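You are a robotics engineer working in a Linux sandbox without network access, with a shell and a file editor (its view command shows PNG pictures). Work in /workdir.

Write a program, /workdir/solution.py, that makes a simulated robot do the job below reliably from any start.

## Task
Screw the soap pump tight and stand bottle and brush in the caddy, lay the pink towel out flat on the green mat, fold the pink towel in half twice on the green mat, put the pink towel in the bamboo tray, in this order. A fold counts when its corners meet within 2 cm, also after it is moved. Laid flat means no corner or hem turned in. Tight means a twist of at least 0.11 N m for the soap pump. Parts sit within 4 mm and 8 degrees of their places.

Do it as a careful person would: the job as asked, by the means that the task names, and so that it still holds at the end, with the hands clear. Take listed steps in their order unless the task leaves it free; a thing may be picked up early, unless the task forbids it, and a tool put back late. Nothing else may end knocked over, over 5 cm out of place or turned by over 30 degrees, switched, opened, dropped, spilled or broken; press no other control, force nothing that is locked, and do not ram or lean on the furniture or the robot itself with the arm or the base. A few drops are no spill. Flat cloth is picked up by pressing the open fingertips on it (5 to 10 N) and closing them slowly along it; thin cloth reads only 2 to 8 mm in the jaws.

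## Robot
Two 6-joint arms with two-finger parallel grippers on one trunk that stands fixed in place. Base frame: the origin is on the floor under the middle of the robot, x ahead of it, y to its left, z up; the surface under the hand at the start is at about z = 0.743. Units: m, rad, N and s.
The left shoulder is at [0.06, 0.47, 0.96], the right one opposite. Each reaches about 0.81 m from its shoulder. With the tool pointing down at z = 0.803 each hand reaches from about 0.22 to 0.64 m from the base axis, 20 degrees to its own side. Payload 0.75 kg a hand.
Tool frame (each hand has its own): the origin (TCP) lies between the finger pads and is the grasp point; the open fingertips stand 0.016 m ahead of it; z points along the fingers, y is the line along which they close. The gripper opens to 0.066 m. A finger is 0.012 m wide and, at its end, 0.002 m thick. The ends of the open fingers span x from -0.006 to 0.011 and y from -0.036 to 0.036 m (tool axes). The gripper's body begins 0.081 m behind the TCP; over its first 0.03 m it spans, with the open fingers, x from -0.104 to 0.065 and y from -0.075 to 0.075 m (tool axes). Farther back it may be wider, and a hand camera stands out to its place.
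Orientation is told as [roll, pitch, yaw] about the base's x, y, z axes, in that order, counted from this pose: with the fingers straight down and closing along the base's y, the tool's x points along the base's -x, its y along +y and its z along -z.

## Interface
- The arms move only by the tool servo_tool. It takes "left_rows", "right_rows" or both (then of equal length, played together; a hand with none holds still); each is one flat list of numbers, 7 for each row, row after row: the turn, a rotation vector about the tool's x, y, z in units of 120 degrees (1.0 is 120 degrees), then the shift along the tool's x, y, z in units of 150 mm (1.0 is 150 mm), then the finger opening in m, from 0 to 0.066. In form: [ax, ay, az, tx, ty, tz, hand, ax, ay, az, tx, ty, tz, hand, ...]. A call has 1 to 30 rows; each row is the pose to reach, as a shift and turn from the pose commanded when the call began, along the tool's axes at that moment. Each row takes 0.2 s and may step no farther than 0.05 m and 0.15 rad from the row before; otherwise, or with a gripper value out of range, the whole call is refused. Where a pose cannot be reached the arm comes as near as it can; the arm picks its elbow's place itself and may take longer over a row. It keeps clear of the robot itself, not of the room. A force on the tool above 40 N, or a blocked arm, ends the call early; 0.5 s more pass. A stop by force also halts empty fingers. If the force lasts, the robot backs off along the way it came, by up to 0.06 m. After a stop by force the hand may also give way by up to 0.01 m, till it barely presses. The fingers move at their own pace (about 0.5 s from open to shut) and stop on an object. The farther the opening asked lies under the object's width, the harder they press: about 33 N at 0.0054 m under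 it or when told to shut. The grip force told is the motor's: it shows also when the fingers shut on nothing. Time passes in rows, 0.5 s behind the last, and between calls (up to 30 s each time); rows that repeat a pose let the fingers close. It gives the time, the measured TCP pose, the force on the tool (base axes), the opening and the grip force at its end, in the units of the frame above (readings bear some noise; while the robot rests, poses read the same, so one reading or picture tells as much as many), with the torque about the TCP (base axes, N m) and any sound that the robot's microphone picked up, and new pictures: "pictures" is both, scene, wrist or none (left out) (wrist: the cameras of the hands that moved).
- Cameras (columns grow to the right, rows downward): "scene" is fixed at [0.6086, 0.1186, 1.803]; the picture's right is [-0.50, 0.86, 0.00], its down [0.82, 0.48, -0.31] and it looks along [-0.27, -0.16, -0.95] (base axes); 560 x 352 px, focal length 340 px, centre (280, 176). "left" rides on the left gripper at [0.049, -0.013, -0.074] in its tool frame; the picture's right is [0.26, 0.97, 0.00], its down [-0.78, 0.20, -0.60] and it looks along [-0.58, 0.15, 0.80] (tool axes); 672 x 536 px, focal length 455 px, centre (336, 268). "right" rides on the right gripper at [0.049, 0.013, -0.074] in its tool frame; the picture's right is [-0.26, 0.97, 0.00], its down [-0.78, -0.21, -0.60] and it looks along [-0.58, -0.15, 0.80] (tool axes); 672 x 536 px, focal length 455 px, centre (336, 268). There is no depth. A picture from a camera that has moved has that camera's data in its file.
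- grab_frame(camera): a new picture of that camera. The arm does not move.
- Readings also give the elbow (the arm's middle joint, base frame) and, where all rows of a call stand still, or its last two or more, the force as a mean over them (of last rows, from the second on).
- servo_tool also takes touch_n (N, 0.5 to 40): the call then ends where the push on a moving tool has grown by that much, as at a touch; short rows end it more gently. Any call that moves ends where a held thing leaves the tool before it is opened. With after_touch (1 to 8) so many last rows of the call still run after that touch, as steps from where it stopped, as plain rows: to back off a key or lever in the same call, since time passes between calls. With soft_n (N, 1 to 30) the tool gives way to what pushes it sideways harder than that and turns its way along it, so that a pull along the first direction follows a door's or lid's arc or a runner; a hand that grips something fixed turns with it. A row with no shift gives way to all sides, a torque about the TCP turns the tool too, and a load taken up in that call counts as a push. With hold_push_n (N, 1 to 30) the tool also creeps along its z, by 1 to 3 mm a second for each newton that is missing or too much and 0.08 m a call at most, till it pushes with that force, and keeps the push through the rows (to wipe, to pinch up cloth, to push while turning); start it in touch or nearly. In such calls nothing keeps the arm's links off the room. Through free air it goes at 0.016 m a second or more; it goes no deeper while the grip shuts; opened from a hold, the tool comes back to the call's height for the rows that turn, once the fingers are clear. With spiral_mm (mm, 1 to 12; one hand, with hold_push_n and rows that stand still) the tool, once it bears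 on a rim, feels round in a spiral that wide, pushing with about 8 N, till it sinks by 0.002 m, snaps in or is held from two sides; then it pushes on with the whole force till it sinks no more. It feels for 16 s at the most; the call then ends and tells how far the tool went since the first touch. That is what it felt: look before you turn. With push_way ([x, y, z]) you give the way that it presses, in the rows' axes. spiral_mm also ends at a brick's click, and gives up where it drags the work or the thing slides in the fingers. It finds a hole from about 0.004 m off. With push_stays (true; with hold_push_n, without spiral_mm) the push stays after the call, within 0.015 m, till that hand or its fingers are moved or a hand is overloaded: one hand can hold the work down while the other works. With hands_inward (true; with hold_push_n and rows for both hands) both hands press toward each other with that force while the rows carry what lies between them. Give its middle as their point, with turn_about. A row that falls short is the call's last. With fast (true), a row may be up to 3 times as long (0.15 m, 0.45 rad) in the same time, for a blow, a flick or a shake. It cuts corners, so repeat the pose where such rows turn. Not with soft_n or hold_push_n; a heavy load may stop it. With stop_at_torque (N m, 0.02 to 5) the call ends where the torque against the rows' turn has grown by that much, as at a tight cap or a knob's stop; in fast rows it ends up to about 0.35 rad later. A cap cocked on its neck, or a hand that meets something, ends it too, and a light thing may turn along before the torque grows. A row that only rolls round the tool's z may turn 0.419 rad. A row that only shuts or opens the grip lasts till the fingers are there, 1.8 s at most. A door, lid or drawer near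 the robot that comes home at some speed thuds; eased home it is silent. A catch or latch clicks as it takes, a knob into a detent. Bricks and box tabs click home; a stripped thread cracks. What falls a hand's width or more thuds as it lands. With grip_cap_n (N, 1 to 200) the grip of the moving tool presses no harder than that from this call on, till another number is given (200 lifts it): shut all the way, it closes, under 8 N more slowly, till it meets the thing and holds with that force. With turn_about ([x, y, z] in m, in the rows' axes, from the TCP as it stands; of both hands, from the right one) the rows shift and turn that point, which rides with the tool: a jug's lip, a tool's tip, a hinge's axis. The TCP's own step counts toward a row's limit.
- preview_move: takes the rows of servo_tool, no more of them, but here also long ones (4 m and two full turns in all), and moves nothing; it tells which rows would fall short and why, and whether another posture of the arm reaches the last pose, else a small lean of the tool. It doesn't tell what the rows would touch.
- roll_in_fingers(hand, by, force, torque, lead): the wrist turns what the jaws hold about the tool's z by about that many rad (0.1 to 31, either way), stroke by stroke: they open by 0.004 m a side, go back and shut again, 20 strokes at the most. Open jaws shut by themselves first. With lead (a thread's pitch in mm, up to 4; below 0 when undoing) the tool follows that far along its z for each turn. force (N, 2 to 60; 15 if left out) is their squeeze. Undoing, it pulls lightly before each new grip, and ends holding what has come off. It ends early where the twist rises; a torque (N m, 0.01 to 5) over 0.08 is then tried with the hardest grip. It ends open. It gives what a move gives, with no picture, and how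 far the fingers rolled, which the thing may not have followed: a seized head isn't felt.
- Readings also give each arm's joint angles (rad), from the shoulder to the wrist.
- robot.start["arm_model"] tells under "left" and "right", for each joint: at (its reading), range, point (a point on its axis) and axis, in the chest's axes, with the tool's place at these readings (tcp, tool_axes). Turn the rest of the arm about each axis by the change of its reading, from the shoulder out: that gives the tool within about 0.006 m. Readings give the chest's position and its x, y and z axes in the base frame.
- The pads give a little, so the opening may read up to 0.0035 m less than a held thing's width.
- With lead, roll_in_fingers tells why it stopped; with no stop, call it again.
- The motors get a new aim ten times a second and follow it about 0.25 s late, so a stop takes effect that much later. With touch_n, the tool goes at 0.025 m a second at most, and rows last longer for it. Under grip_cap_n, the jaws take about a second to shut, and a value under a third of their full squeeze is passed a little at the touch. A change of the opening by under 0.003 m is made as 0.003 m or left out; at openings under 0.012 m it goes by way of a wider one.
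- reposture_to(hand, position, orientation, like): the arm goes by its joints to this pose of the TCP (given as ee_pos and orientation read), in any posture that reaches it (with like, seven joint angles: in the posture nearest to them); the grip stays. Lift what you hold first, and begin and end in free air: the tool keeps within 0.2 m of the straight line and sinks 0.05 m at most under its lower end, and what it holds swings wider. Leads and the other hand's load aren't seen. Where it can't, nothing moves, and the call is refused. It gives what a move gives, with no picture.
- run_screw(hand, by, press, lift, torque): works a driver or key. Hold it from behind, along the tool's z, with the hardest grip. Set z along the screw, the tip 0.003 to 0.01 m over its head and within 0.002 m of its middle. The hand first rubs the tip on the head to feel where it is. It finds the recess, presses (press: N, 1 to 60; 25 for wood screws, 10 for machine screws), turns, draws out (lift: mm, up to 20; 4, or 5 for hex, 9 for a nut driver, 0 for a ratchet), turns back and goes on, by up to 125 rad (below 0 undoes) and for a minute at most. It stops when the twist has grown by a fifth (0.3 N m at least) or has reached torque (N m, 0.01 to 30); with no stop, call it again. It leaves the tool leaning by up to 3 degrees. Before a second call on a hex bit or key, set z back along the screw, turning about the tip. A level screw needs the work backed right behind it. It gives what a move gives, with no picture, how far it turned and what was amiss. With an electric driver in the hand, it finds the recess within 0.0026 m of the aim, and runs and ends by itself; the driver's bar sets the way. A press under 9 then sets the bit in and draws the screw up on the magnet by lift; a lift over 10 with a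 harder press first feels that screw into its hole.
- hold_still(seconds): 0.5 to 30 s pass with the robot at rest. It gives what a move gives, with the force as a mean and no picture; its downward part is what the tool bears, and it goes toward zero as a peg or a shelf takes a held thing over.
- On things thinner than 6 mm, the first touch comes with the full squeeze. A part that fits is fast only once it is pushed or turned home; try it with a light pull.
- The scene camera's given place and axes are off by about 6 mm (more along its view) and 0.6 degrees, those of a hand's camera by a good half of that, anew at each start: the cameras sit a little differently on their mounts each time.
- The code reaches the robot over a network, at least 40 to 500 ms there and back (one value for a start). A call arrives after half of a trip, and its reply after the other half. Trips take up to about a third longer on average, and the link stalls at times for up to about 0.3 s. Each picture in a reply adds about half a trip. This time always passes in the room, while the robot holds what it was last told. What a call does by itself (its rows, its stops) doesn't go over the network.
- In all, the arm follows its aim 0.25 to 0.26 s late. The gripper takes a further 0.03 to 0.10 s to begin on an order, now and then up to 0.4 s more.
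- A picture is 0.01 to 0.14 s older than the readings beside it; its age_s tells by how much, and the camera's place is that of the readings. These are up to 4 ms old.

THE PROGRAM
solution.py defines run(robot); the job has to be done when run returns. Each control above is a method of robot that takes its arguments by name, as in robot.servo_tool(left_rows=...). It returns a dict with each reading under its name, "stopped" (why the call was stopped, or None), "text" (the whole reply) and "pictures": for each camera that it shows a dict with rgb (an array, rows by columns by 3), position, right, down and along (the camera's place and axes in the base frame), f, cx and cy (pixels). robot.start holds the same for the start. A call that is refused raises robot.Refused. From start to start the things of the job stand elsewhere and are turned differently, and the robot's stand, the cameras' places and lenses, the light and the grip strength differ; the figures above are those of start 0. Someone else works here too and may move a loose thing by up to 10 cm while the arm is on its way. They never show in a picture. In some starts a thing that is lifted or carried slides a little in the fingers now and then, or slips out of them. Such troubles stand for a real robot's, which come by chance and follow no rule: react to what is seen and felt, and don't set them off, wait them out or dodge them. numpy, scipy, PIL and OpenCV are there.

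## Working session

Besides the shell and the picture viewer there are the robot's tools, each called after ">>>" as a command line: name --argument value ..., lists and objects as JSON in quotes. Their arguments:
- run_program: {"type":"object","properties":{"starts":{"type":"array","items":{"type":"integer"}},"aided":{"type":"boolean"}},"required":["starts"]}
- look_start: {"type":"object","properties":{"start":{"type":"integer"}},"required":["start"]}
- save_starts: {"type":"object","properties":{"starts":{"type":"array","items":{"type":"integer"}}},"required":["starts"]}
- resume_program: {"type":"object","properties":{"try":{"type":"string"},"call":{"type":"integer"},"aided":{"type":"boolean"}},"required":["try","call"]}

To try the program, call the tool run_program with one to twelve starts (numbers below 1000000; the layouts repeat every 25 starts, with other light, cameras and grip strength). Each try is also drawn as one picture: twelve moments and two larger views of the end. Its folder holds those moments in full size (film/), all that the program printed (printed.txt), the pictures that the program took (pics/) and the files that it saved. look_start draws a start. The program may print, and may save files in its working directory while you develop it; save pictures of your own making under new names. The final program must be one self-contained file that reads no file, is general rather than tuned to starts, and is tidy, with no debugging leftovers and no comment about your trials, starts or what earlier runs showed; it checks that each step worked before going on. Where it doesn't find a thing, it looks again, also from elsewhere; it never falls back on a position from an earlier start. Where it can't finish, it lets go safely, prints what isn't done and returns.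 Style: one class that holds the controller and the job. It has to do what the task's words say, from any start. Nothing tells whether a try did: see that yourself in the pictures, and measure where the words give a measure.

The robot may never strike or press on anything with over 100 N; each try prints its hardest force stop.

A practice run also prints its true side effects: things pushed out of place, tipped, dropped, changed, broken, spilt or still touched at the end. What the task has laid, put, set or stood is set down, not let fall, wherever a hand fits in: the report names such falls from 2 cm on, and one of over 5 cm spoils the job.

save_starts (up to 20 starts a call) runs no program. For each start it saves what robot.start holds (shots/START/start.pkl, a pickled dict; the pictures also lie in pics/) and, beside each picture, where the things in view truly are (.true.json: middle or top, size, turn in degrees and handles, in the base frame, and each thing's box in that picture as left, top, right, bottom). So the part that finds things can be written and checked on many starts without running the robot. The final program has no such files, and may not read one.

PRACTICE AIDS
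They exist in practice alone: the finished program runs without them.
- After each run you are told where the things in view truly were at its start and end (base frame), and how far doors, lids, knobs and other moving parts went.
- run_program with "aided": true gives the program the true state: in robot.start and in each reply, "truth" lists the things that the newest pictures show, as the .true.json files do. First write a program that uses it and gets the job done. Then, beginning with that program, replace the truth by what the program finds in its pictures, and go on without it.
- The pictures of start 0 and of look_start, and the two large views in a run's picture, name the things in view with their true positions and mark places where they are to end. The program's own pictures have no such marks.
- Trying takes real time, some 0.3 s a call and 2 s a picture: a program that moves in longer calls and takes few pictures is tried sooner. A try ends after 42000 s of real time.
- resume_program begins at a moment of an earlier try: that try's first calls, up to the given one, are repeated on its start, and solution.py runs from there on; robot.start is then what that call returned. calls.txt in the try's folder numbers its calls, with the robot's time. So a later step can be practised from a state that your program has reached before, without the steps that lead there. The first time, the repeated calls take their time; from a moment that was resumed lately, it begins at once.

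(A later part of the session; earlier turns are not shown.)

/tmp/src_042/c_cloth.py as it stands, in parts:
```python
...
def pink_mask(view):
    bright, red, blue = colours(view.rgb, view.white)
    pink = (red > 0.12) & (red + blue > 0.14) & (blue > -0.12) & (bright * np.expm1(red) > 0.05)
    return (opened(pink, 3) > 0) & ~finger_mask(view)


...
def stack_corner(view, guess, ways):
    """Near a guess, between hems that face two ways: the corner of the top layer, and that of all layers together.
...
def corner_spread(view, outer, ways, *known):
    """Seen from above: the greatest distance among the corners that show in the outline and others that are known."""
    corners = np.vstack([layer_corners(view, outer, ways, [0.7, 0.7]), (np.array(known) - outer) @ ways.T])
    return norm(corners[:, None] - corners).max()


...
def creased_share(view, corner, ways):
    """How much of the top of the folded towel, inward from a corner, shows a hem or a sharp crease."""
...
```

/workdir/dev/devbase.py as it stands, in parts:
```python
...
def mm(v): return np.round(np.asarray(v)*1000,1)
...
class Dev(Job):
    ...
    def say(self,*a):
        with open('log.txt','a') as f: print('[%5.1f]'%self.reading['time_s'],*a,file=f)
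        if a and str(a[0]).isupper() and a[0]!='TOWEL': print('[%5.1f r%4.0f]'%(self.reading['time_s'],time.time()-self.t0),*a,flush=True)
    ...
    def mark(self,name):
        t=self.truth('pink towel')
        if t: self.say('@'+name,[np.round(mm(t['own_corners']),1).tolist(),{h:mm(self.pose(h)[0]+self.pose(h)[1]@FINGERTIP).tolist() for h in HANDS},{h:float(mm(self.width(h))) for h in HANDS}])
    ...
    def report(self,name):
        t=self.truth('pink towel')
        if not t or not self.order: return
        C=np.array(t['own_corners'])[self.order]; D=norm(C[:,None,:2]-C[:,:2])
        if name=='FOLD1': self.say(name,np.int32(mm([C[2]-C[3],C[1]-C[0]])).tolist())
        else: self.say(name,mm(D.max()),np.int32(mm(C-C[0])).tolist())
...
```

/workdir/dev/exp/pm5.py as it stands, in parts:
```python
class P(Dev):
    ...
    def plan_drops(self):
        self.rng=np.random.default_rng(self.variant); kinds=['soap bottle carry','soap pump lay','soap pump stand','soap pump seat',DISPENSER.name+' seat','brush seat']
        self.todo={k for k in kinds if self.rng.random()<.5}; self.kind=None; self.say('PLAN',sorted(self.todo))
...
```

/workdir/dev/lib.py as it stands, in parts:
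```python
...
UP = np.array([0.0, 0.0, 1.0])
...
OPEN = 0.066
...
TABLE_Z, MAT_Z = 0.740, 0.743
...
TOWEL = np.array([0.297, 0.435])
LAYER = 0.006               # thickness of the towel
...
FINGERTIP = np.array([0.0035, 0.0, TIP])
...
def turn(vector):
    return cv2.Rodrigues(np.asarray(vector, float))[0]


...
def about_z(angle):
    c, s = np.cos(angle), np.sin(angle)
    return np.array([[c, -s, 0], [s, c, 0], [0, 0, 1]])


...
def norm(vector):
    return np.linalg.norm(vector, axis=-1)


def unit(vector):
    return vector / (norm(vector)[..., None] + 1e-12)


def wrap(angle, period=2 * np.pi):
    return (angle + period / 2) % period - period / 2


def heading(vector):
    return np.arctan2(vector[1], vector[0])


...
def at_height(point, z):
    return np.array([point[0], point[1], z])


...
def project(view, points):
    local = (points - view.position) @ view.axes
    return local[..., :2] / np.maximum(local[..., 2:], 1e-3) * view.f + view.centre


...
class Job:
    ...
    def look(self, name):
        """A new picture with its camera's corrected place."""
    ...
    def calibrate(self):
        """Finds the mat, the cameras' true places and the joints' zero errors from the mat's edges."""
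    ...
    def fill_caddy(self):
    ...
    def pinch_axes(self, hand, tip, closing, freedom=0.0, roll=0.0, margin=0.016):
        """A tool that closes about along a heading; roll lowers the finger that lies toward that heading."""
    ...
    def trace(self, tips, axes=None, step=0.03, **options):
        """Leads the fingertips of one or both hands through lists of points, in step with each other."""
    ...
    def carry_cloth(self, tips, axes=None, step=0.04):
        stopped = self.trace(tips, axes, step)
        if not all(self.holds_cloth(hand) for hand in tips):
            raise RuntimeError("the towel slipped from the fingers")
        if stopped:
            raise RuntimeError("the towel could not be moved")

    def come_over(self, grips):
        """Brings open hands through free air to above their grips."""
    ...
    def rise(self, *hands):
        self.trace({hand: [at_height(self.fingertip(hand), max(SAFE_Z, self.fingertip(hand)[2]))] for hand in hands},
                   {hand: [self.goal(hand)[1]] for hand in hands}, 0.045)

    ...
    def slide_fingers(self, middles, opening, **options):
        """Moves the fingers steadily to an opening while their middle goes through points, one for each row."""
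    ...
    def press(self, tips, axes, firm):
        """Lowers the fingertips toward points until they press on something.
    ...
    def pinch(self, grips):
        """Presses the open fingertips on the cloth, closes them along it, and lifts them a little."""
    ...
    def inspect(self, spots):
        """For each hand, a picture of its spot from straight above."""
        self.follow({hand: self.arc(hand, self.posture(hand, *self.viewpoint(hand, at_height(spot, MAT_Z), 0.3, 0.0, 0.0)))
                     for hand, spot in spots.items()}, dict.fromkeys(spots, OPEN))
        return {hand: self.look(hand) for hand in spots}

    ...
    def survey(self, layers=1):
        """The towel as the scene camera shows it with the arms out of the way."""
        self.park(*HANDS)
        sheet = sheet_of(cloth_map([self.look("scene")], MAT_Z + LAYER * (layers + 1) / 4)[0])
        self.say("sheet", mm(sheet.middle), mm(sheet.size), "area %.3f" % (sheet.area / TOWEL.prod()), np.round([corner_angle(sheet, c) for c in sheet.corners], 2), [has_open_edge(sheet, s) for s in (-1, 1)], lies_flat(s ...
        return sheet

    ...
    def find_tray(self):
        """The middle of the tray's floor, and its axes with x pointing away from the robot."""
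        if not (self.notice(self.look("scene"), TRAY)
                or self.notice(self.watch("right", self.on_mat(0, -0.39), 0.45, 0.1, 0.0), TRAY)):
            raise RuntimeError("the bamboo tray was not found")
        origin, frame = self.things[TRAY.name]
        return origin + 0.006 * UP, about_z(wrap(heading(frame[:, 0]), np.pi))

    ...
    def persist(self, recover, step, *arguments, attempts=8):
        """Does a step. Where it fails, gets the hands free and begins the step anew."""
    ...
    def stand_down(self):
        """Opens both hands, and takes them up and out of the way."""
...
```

```bash
cd /workdir; grep -l "patted" runs/*/log.txt runs/*/printed.txt 2>/dev/null | head; ls runs/029_start400 runs/030_start512; cat dev/exp/all4.py; sed -n 1,200p dev/src/p_towel.py
```

```text
runs/029_start400:
v

runs/030_start512:
v
class P(Dev):
    count=0
    def choose(self):
        k=self.variant*5+self.count*7+self.count//4; self.count+=1
        r=np.random.default_rng(self.variant*100+self.count).integers(0,2,4)
        self.o=SimpleNamespace(depth=[.031,.039][r[0]],high=[.004,.016][r[1]],drag=[0,.012][r[2]],firm=[.4,1.][r[3]])
    def twist(self):
        self.say('tw width',mm(self.width('left')),self.reading['left_ft_torque'],self.reading['left_gripper_force']); return super().twist()
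    def transfer(self,sheet,corner,ground,floor,frame):
        self.choose(); o=self.o; self.say('OPT',[int(ground>MAT_Z),o.depth,o.high,o.drag,o.firm])
        signs=np.sign((sheet.middle-corner)@sheet.axes); inward=unit(sheet.axes[:,:2]@signs[:2])
        middles=at_height(corner,ground)+np.outer([.02,o.depth],inward)
        axes=self.pinch_axes('right',middles[1],heading(inward)+np.pi/2,margin=.008)
        grip=SimpleNamespace(middles=middles+.005*abs(axes[2,0])*UP,axes=axes,span=OPEN,lift=.025*(UP+.3*inward),firm=o.firm)
        self.say('inward',[heading(inward),heading(frame@[-1,1,0])]); self.mark('before'); self.come_over({'right':grip})
        if not self.pinch({'right':grip}): raise RuntimeError('not picked')
        v=self.look('right'); beyond=pink_mask(v)[:int(project(self.arm['right'].camera,FINGERTIP)[1])]
        self.say('gripview',v.n,beyond.sum())
        if beyond.sum()>20000: raise RuntimeError('the lowest layer stayed')
        here,swing=at_height(grip.middles[-1],ground),about_z(wrap(heading(frame@[-1,1,0])-heading(inward)))
        pull,drop=unit(at_height(here-sheet.middle,0)),.135+norm((here-sheet.middle)[:2])
        pitched=turn(.45*np.cross(pull,UP))@grip.axes
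        self.carry_cloth({'right':[here-.04*pull+.14*UP,here-.06*pull+(drop+.04)*UP]},{'right':[pitched]*2},.025)
        self.mark('hanging'); self.say('hangview',self.look('right').n)
        if ground==MAT_Z:
            try: self.say('leftview',self.watch('left',self.fingertip("right")-.1*UP,.36,1.35,-1.3).n); self.park('left')
            except RuntimeError as e: self.say('noleft',e)
        middle=floor+frame@[-.01,.003,0]; off=lambda p:swing@at_height(p-sheet.middle,0)
        end=middle+off(grip.middles[-1])+(grip.middles[-1][2]-ground)*UP; short=o.drag*swing@pull
        path=[at_height(end-short,floor[2]+h)-b*swing@pull for b,h in((drop,drop+.04),(drop-.005,drop-.005),(.1,.105),(.03,.035))]
        self.carry_cloth({'right':path+[end-short+(o.high+.002)*UP,end+(o.high+.002)*UP]},{'right':[swing@pitched]*3+[swing@grip.axes]*3},.025)
        self.mark('over'); self.slide_fingers({'right':[end+o.high*UP]*5},.058); self.rise('right')
        return middle+off(corner)
    def views_of(self,corner,floor,frame):
        view,ways=self.inspect({'right':corner})['right'],np.array([frame[:,0],-frame[:,1]]); self.mark('moved'); self.report('TRAY')
        top,outer=stack_corner(view,corner-.005*ways.sum(0),ways); ns=[view.n]
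        spot=at_height(outer,floor[2]+.008)
        for b in (1.0,1.6,2.3):
            for d,sl in ((.22,1.0),(.18,.95)):
                p,a=self.viewpoint('right',spot,d,sl,b) if self.sees(spot,d,sl,b) else (None,None)
                if p is not None: break
            if p is None: continue
            if len(ns)==1: self.travel('right',p,a,OPEN)
            else: self.swing('right',p,a)
            ns.append(self.look('right').n)
        self.say('VIEWS',[ns,mm(floor).tolist(),heading(frame[:,0]),mm(top).tolist(),mm(outer).tolist(),float(mm(norm(outer-top))),float(mm(corner_spread(view,top,outer,ways))),float(creased_share(view,top,ways))])
        self.rise('right'); return outer
    def sees(self,c,d,sl,b):
        cam=self.arm['right'].camera; ahead,axes=tool_axes(b,sl)[:,2],tool_axes(b,sl-.62); axes=turn(turn_between(axes@cam.axes[:,2],ahead))@axes
        return self.within_reach('right',c-d*ahead-axes@cam.position,axes)
    def stow(self,corner):
        ground=MAT_Z
        for k in range(4):
            sheet=self.survey(4); floor,frame=self.find_tray() if k==0 else (floor,frame)
            if sheet.area>.31*TOWEL.prod(): raise RuntimeError('layers')
            corner=self.views_of(self.transfer(sheet,corner,ground,floor,frame),floor,frame); ground=floor[2]
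            C=np.array(self.truths['pink towel']['own_corners'])
            if norm(C[:,None,:2]-C[:,:2]).max()>.024: break
        self.steps_done=3; raise RuntimeError('again')
def run(robot):
    j=P(robot); j.cap=7500
    try:
        j.calibrate()
        if j.variant in (760,805):
            try: j.fill_caddy(); j.say('FILLED')
            except RuntimeError as e: j.say('FAILED',e); j.stand_down()
        j.steps_done=3
        j.persist(j.drop_towel,j.put_towel_away,attempts=20)
    except TimeUp: j.say('TIMEUP')
    except RuntimeError as e: j.say('GAVEUP',e)

    # ------------------------------------------------------------ holding cloth

    def fingertip(self, hand):
        position, axes = self.goal(hand)
        return position + axes @ FINGERTIP

    def spin(self, hand):
        """How far the hand is rolled against the plane of its arm."""
        arm = self.arm[hand]
        return -arm.goal[5] * arm.links.sense[5] - arm.goal[3] * arm.links.sense[3] * np.cos(arm.goal[4])

    def unleaned(self, hand):
        """The tool's axes as they are turned now, but with the fingers straight down."""
        axes = self.goal(hand)[1]
        return turn(turn_between(axes[:, 2], -UP)) @ axes

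    def reaching(self, hand, tip, axes):
        """These tool axes, swung outward just enough for the fingertips to reach a point."""
        hinge = level(self.outward(hand, tip) - np.pi / 2)
        for lean in np.radians(np.arange(0, 120, 3)):
            leaned = turn(lean * hinge) @ axes
            if self.within_reach(hand, tip - leaned @ FINGERTIP, leaned):
                return leaned
        raise RuntimeError(f"the {hand} hand cannot reach {np.round(tip, 3)}")

    def pinch_axes(self, hand, tip, closing, freedom=0.0, roll=0.0, margin=0.016):
        """A tool that closes about along a heading; roll lowers the finger that lies toward that heading."""
        out = self.outward(hand, tip)
        options = sorted(((lean, off, flip) for lean in np.radians(np.arange(-20, 53, 4)) for flip in (0, np.pi)
                          for off in np.linspace(-freedom, freedom, 7 if freedom else 1)),
                         key=lambda option: abs(option[0]) + 0.7 * abs(option[1]) + 0.1 * option[2])
        for margin, roll in ((margin, roll), (margin / 2, roll), (0.003, roll), (0.003, roll / 2), (0.0, 0.0)):
            for lean, off, flip in options:
                yaw = out + wrap(closing + off - np.pi / 2 - out, np.pi)
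                axes = turn(roll * level(closing + off + np.pi / 2)) @ tool_axes(yaw + flip, lean, yaw)
                if abs(wrap(yaw + flip - out)) < 2.2 and all(
                        self.has_room(tip + 0.012 * UP + shift * level(closing) - axes @ FINGERTIP, axes, 0.0, None, margin, hand)
                        for shift in (-0.012, 0.012)):
                    return axes
        raise RuntimeError(f"the {hand} hand cannot reach {np.round(tip, 3)}")

    def trace(self, tips, axes=None, step=0.03, **options):
        """Leads the fingertips of one or both hands through lists of points, in step with each other."""
        legs = {hand: [] for hand in tips}
        for hand, points in tips.items():
            joints = self.arm[hand].goal
            for point, frame in zip(points, axes[hand] if axes else [self.unleaned(hand)] * len(points)):
                frame = self.reaching(hand, point, frame)
                leg = np.array([joints] + self.line(hand, point - frame @ FINGERTIP, frame, step / 3, joints))
                legs[hand].append(leg)
                joints = leg[-1]
        counts = [round(max(max(1, (len(leg) - 1) * max(1 / 3, np.abs(np.diff(leg, axis=0)).max() / 0.28)) for leg in both))
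                  for both in zip(*legs.values())]
        return self.follow({hand: [row for leg, count in zip(legs[hand], counts) for row in resampled(leg, count)]
                            for hand in tips}, **options)

    def carry_cloth(self, tips, axes=None, step=0.04):
        stopped = self.trace(tips, axes, step)
        if not all(self.holds_cloth(hand) for hand in tips):
            raise RuntimeError("the towel slipped from the fingers")
        if stopped:
            raise RuntimeError("the towel could not be moved")

    def come_over(self, grips):
        """Brings open hands through free air to above their grips."""
        paths = {}
        for hand, grip in grips.items():
            top = at_height(grip.middles[0], SAFE_Z)
            frame = self.reaching(hand, top, grip.axes)
            paths[hand] = self.arc(hand, self.posture(hand, top - frame @ FINGERTIP, frame))
        self.follow(paths, dict.fromkeys(grips, OPEN))
        for hand in grips:
            if not self.arm[hand].sure:
                self.resync(hand)

    def rise(self, *hands):
        self.trace({hand: [at_height(self.fingertip(hand), max(SAFE_Z, self.fingertip(hand)[2]))] for hand in hands},
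                   {hand: [self.goal(hand)[1]] for hand in hands}, 0.045)

    def turn_down(self, tips):
        """Brings hands that may hold the towel to points, the fingers down, by the shortest way of the joints."""
        ends = {}
        for hand, tip in tips.items():
            axes = self.reaching(hand, tip, self.unleaned(hand))
            ends[hand] = self.posture(hand, tip - axes @ FINGERTIP, axes)
        for _ in range(2):
            count = max(len(self.arc(hand, end)) for hand, end in ends.items())
            stopped = self.follow({hand: resampled(np.array([self.arm[hand].goal, end]), count) for hand, end in ends.items()})
            if stopped != "out of reach":
                break
            for hand in ends:
                self.resync(hand)
        return stopped

    def slide_fingers(self, middles, opening, **options):
        """Moves the fingers steadily to an opening while their middle goes through points, one for each row."""
        paths, openings = {}, {}
        for hand, points in middles.items():
            arm, axes = self.arm[hand], self.reaching(hand, points[-1], self.goal(hand)[1])
            paths[hand] = [self.line(hand, point - axes @ FINGERTIP, axes)[-1] for point in [*points, points[-1], points[-1]]]
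            openings[hand] = np.r_[np.linspace(arm.opening, opening, len(points) + 1)[1:], opening, opening]
        return self.follow(paths, openings, free=False, **options)

    def press(self, tips, axes, firm):
        """Lowers the fingertips toward points until they press on something.

        Returns how much higher they have to aim to keep a share of that pressure."""
        give = {hand: PRESS * np.clip((norm((tip - self.arm[hand].links.shoulder)[:2]) / 0.52) ** 2, 0.65, 1.2)
                for hand, tip in tips.items()}
        rise = {hand: -give[hand] for hand in tips}
        for _ in range(4):
            stopped = self.trace({hand: [tip + rise[hand] * UP] for hand, tip in tips.items()},
                                 {hand: [frame] for hand, frame in axes.items()}, 0.008, free=False)
            if stopped:
                return {hand: self.fingertip(hand)[2] - tip[2] - firm * give[hand] for hand, tip in tips.items()}
            errors = {hand: self.pose(hand)[0][2] - self.goal(hand)[0][2] - give[hand] for hand in tips}
            self.say("press", mm(list(errors.values())), "rise", mm(list(rise.values())), [mm(self.pose(hand)[0] - self.goal(hand)[0]).tolist() for hand in tips])
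            rise = {hand: rise[hand] + errors[hand] for hand in tips}
            if all(errors[hand] > -0.35 * give[hand] for hand in tips):
                break
        return {hand: rise[hand] + (1 - firm) * give[hand] for hand in tips}

    def shut(self, hands, rows):
        """Closes the fingers steadily while the arms stand still."""
        tracks = {hand: np.c_[np.tile(self.arm[hand].command, (rows + 3, 1)),
                              np.r_[np.linspace(self.arm[hand].opening, 0, rows + 1), 0, 0]] for hand in hands}
        for hand in hands:
            self.arm[hand].opening = 0.0
        self.play(tracks, grip_cap_n=200)

    def pinch(self, grips):
        """Presses the open fingertips on the cloth, closes them along it, and lifts them a little."""
        axes = {hand: grip.axes for hand, grip in grips.items()}
        span = max(grip.span for grip in grips.values())
        self.trace({hand: grip.middles[0] + np.outer([0.04, 0.015], UP) for hand, grip in grips.items()},
                   {hand: [axes[hand]] * 2 for hand in grips}, openings=dict.fromkeys(grips, span))
        rise = self.press({hand: grip.middles[0] for hand, grip in grips.items()}, axes, max(grip.firm for grip in grips.values()))
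        sweeps = any(len(grip.middles) > 2 for grip in grips.values())
        stopped = self.slide_fingers({hand: grip.middles[1:] + rise[hand] * UP for hand, grip in grips.items()},
                                     0.0 if sweeps else span, grip_cap_n=200)
        if stopped or not sweeps:
            self.shut(grips, 3 if sweeps else 9)
        self.say("drift", [mm(placed(self.pose(h), FINGERTIP) - g.middles[-1]).tolist() for h, g in grips.items()]); self.mark("shut")
        self.trace({hand: [self.fingertip(hand) + grip.lift] for hand, grip in grips.items()},
                   {hand: [axes[hand]] for hand in grips}, 0.015, free=False)
        for hand in grips:
            if not self.arm[hand].sure:
                self.resync(hand)
        self.say("width", [float(mm(self.width(hand))) for hand in grips]); self.mark("lifted")
        return all(self.holds_cloth(hand) for hand in grips)

    def top_grip(self, hand, point, closing, freedom, layers):
        """A grip in which both fingers gather the cloth between them."""
        axes = self.pinch_axes(hand, at_height(point, MAT_Z), closing, freedom)
        point = at_height(point, MAT_Z + layers * LAYER + 0.005 * abs(axes[2, 0]))
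        return SimpleNamespace(middles=np.array([point, point]), axes=axes, span=0.054, lift=0.03 * UP, firm=1.0)

    def edge_grip(self, hand, edge, outward, span=0.058, roll=0.06, layer=1, freedom=0.0):
        """A grip in which one finger rests on a layer of the cloth while the other sweeps its edge up against it."""
        edge, height = at_height(edge, MAT_Z), layer * LAYER - 0.0005
        axes = self.pinch_axes(hand, edge - 0.035 * outward, heading(outward), freedom, roll)
        across = axes[:, 1] * np.sign(axes[:, 1] @ outward)
        inner = at_height(edge + 0.009 * unit(at_height(across, 0)) - span * across, MAT_Z + 0.005 * abs(axes[2, 0]))
        middles = [inner + opening / 2 * across + max(height, -opening * across[2]) * UP for opening in np.linspace(span, 0, 11)]
        return SimpleNamespace(middles=np.array(middles), axes=axes, span=span, lift=0.03 * (UP - outward), firm=1.0)

    def holds_cloth(self, hand):
        return 0.0001 < self.width(hand) < 0.03

    def lay_down(self, ends, way, drop, axes=None):
        """Lifts the held cloth, which hangs down by a drop, and lays it down behind the hands as they go one way to their ends."""
        axes = axes or {hand: self.unleaned(hand) for hand in ends}
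        starts = {hand: at_height(end - (drop + 0.055) * way, MAT_Z + drop + 0.02) for hand, end in ends.items()}
        self.carry_cloth({hand: [at_height(self.fingertip(hand), start[2] + 0.03), start + 0.035 * UP, start]
                          for hand, start in starts.items()}, {hand: [self.unleaned(hand), axes[hand], axes[hand]] for hand in ends})
        self.tw()
        self.carry_cloth({hand: [starts[hand] + 0.07 * way - 0.04 * UP, end - 0.03 * way + 0.02 * UP, end]
                          for hand, end in ends.items()}, {hand: [axes[hand]] * 3 for hand in ends}, 0.025)
        self.tw()

    def release_cloth(self, ways, opening, stroke=0.0):
        """Opens the hands so that the finger on one side moves away and the other follows by a stroke, and lifts them."""
        across = {hand: at_height(self.goal(hand)[1][:, 1], 0) for hand in ways}
        shifts = np.linspace(0, opening / 2 + stroke, 6)[1:, None]
        self.slide_fingers({hand: self.fingertip(hand) + shifts * np.sign(across[hand] @ way) * across[hand]
                            for hand, way in ways.items()}, opening)
        self.rise(*ways)

    def viewpoint(self, hand, target, distance, slant, bearing=None):
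        """The tool's pose from which its camera looks at a target, as steeply as the arm allows."""
        camera = self.arm[hand].camera
        bearing = self.outward(hand, target) if bearing is None else bearing
        for slant in np.arange(slant, 1.7, 0.05):
            ahead, axes = tool_axes(bearing, slant)[:, 2], tool_axes(bearing, slant - 0.62)
            axes = turn(turn_between(axes @ camera.axes[:, 2], ahead)) @ axes
            position = target - distance * ahead - axes @ camera.position
            if self.within_reach(hand, position, axes):
                return position, axes
        raise RuntimeError(f"the {hand} hand cannot look at {np.round(target, 3)}")
```

```bash
cd /workdir/dev; python3 - <<'E'
pm=open('exp/pm5.py').read().split('def run(robot)')[0]
tw='''
class T(Dev):
    count=0
    def transfer(self,sheet,corner,ground,floor,frame):
        signs=np.sign((sheet.middle-corner)@sheet.axes); inward=unit(sheet.axes[:,:2]@signs[:2])
        middles=at_height(corner,ground)+np.outer([.02,.032],inward)
        axes=self.pinch_axes('right',middles[1],heading(inward)+np.pi/2,margin=.008)
        grip=SimpleNamespace(middles=middles+.005*abs(axes[2,0])*UP,axes=axes,span=OPEN,lift=.025*(UP+.3*inward),firm=.4)
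        self.mark('before'); self.come_over({'right':grip})
        if not self.pinch({'right':grip}): raise RuntimeError('not picked')
        v=self.look('right'); beyond=pink_mask(v)[:int(project(self.arm['right'].camera,FINGERTIP)[1])]
        if beyond.sum()>20000: raise RuntimeError('the lowest layer stayed')
        here,swing=at_height(grip.middles[-1],ground),about_z(wrap(heading(frame@[-1,1,0])-heading(inward)))
        pull,drop=unit(at_height(here-sheet.middle,0)),.135+norm((here-sheet.middle)[:2])
        pitched=turn(.45*np.cross(pull,UP))@grip.axes
        self.carry_cloth({'right':[here-.04*pull+.14*UP,here-.06*pull+(drop+.04)*UP]},{'right':[pitched]*2},.025)
        middle=floor+frame@[-.01,.003,0]; off=lambda p:swing@at_height(p-sheet.middle,0)
        end=middle+off(grip.middles[-1])+(grip.middles[-1][2]-ground)*UP
        path=[at_height(end,floor[2]+h)-b*swing@pull for b,h in((drop,drop+.04),(drop-.005,drop-.005),(.1,.105),(.03,.035))]
        self.carry_cloth({'right':path+[end+.006*UP]},{'right':[swing@pitched]*3+[swing@grip.axes]*2},.025)
        self.slide_fingers({'right':[end+.004*UP]*5},.058); self.rise('right')
        return middle+off(corner)
    def look_down(self,corner,frame,name):
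        view,ways=self.inspect({'right':corner})['right'],np.array([frame[:,0],-frame[:,1]]); self.mark(name); self.report('TRAY '+name)
        top,outer=stack_corner(view,corner-.005*ways.sum(0),ways)
        self.say('VIEW',view.n,mm(top).tolist(),mm(outer).tolist(),float(mm(norm(outer-top))),float(mm(corner_spread(view,outer,ways,top))),'%.3f'%creased_share(view,top,ways))
        return top,outer
    def pat(self,corner,floor,frame,depth,opening):
        inward=unit(frame@[-1,1,0]); spot=at_height(corner+depth*inward,floor[2]+4*LAYER)
        axes=self.pinch_axes('right',spot,heading(inward)+np.pi/2,margin=.008)
        self.come_over({'right':SimpleNamespace(middles=[spot],axes=axes)})
        self.trace({'right':spot+np.outer([.05,.025],UP)},{'right':[axes]*2},openings={'right':opening})
        self.press({'right':spot},{'right':axes},1); self.mark('pressed'); self.report('PRESSED')
        self.trace({'right':[spot+.03*UP]},{'right':[axes]},.01,free=False); self.rise('right')
    def stow(self,corner):
        ground=MAT_Z
        for k in range(5):
            sheet=self.survey(4); floor,frame=self.find_tray() if k==0 else (floor,frame)
            if sheet.area>.31*TOWEL.prod(): raise RuntimeError('layers')
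            corner=self.transfer(sheet,corner,ground,floor,frame); ground=floor[2]
            top,corner=self.look_down(corner,frame,'laid')
            self.count+=1; kinds=[(.018,.012),(.035,.026)][::1 if (self.count+self.variant)%2 else -1]
            for depth,opening in kinds:
                self.pat(top,floor,frame,depth,opening); top,corner=self.look_down(corner,frame,'pat%d'%(1000*depth))
            self.rise('right')
            C=np.array(self.truths['pink towel']['own_corners'])
            if norm(C[:,None,:2]-C[:,:2]).max()>.026: break
        self.steps_done=3; raise RuntimeError('again')
def run(robot):
    variant=int(os.getcwd().split('start')[-1])
    j=(P if variant<1150 else T)(robot); j.cap=2700 if variant<1150 else 4200
    try:
        j.calibrate()
        if variant<1150: j.plan_drops(); j.fill_caddy(); j.say('DONE')
        else: j.steps_done=3; j.persist(j.drop_towel,j.put_towel_away,attempts=20)
    except TimeUp: j.say('TIMEUP')
    except RuntimeError as e: j.say('FAILED',e); j.stand_down()
'''
open('exp/all5.py','w').write(pm+tw)
E
./build.sh all5; grep -n "def corner_spread" -A3 src/c_cloth.py
```

```text
built all5 Sat Jan 2 01:12:41 UTC 2027
153:def corner_spread(view, outer, ways, *known):
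154-    """Seen from above: the greatest distance among the corners that show in the outline and others that are known."""
155-    corners = np.vstack([layer_corners(view, outer, ways, [0.7, 0.7]), (np.array(known) - outer) @ ways.T])
156-    return norm(corners[:, None] - corners).max()
```

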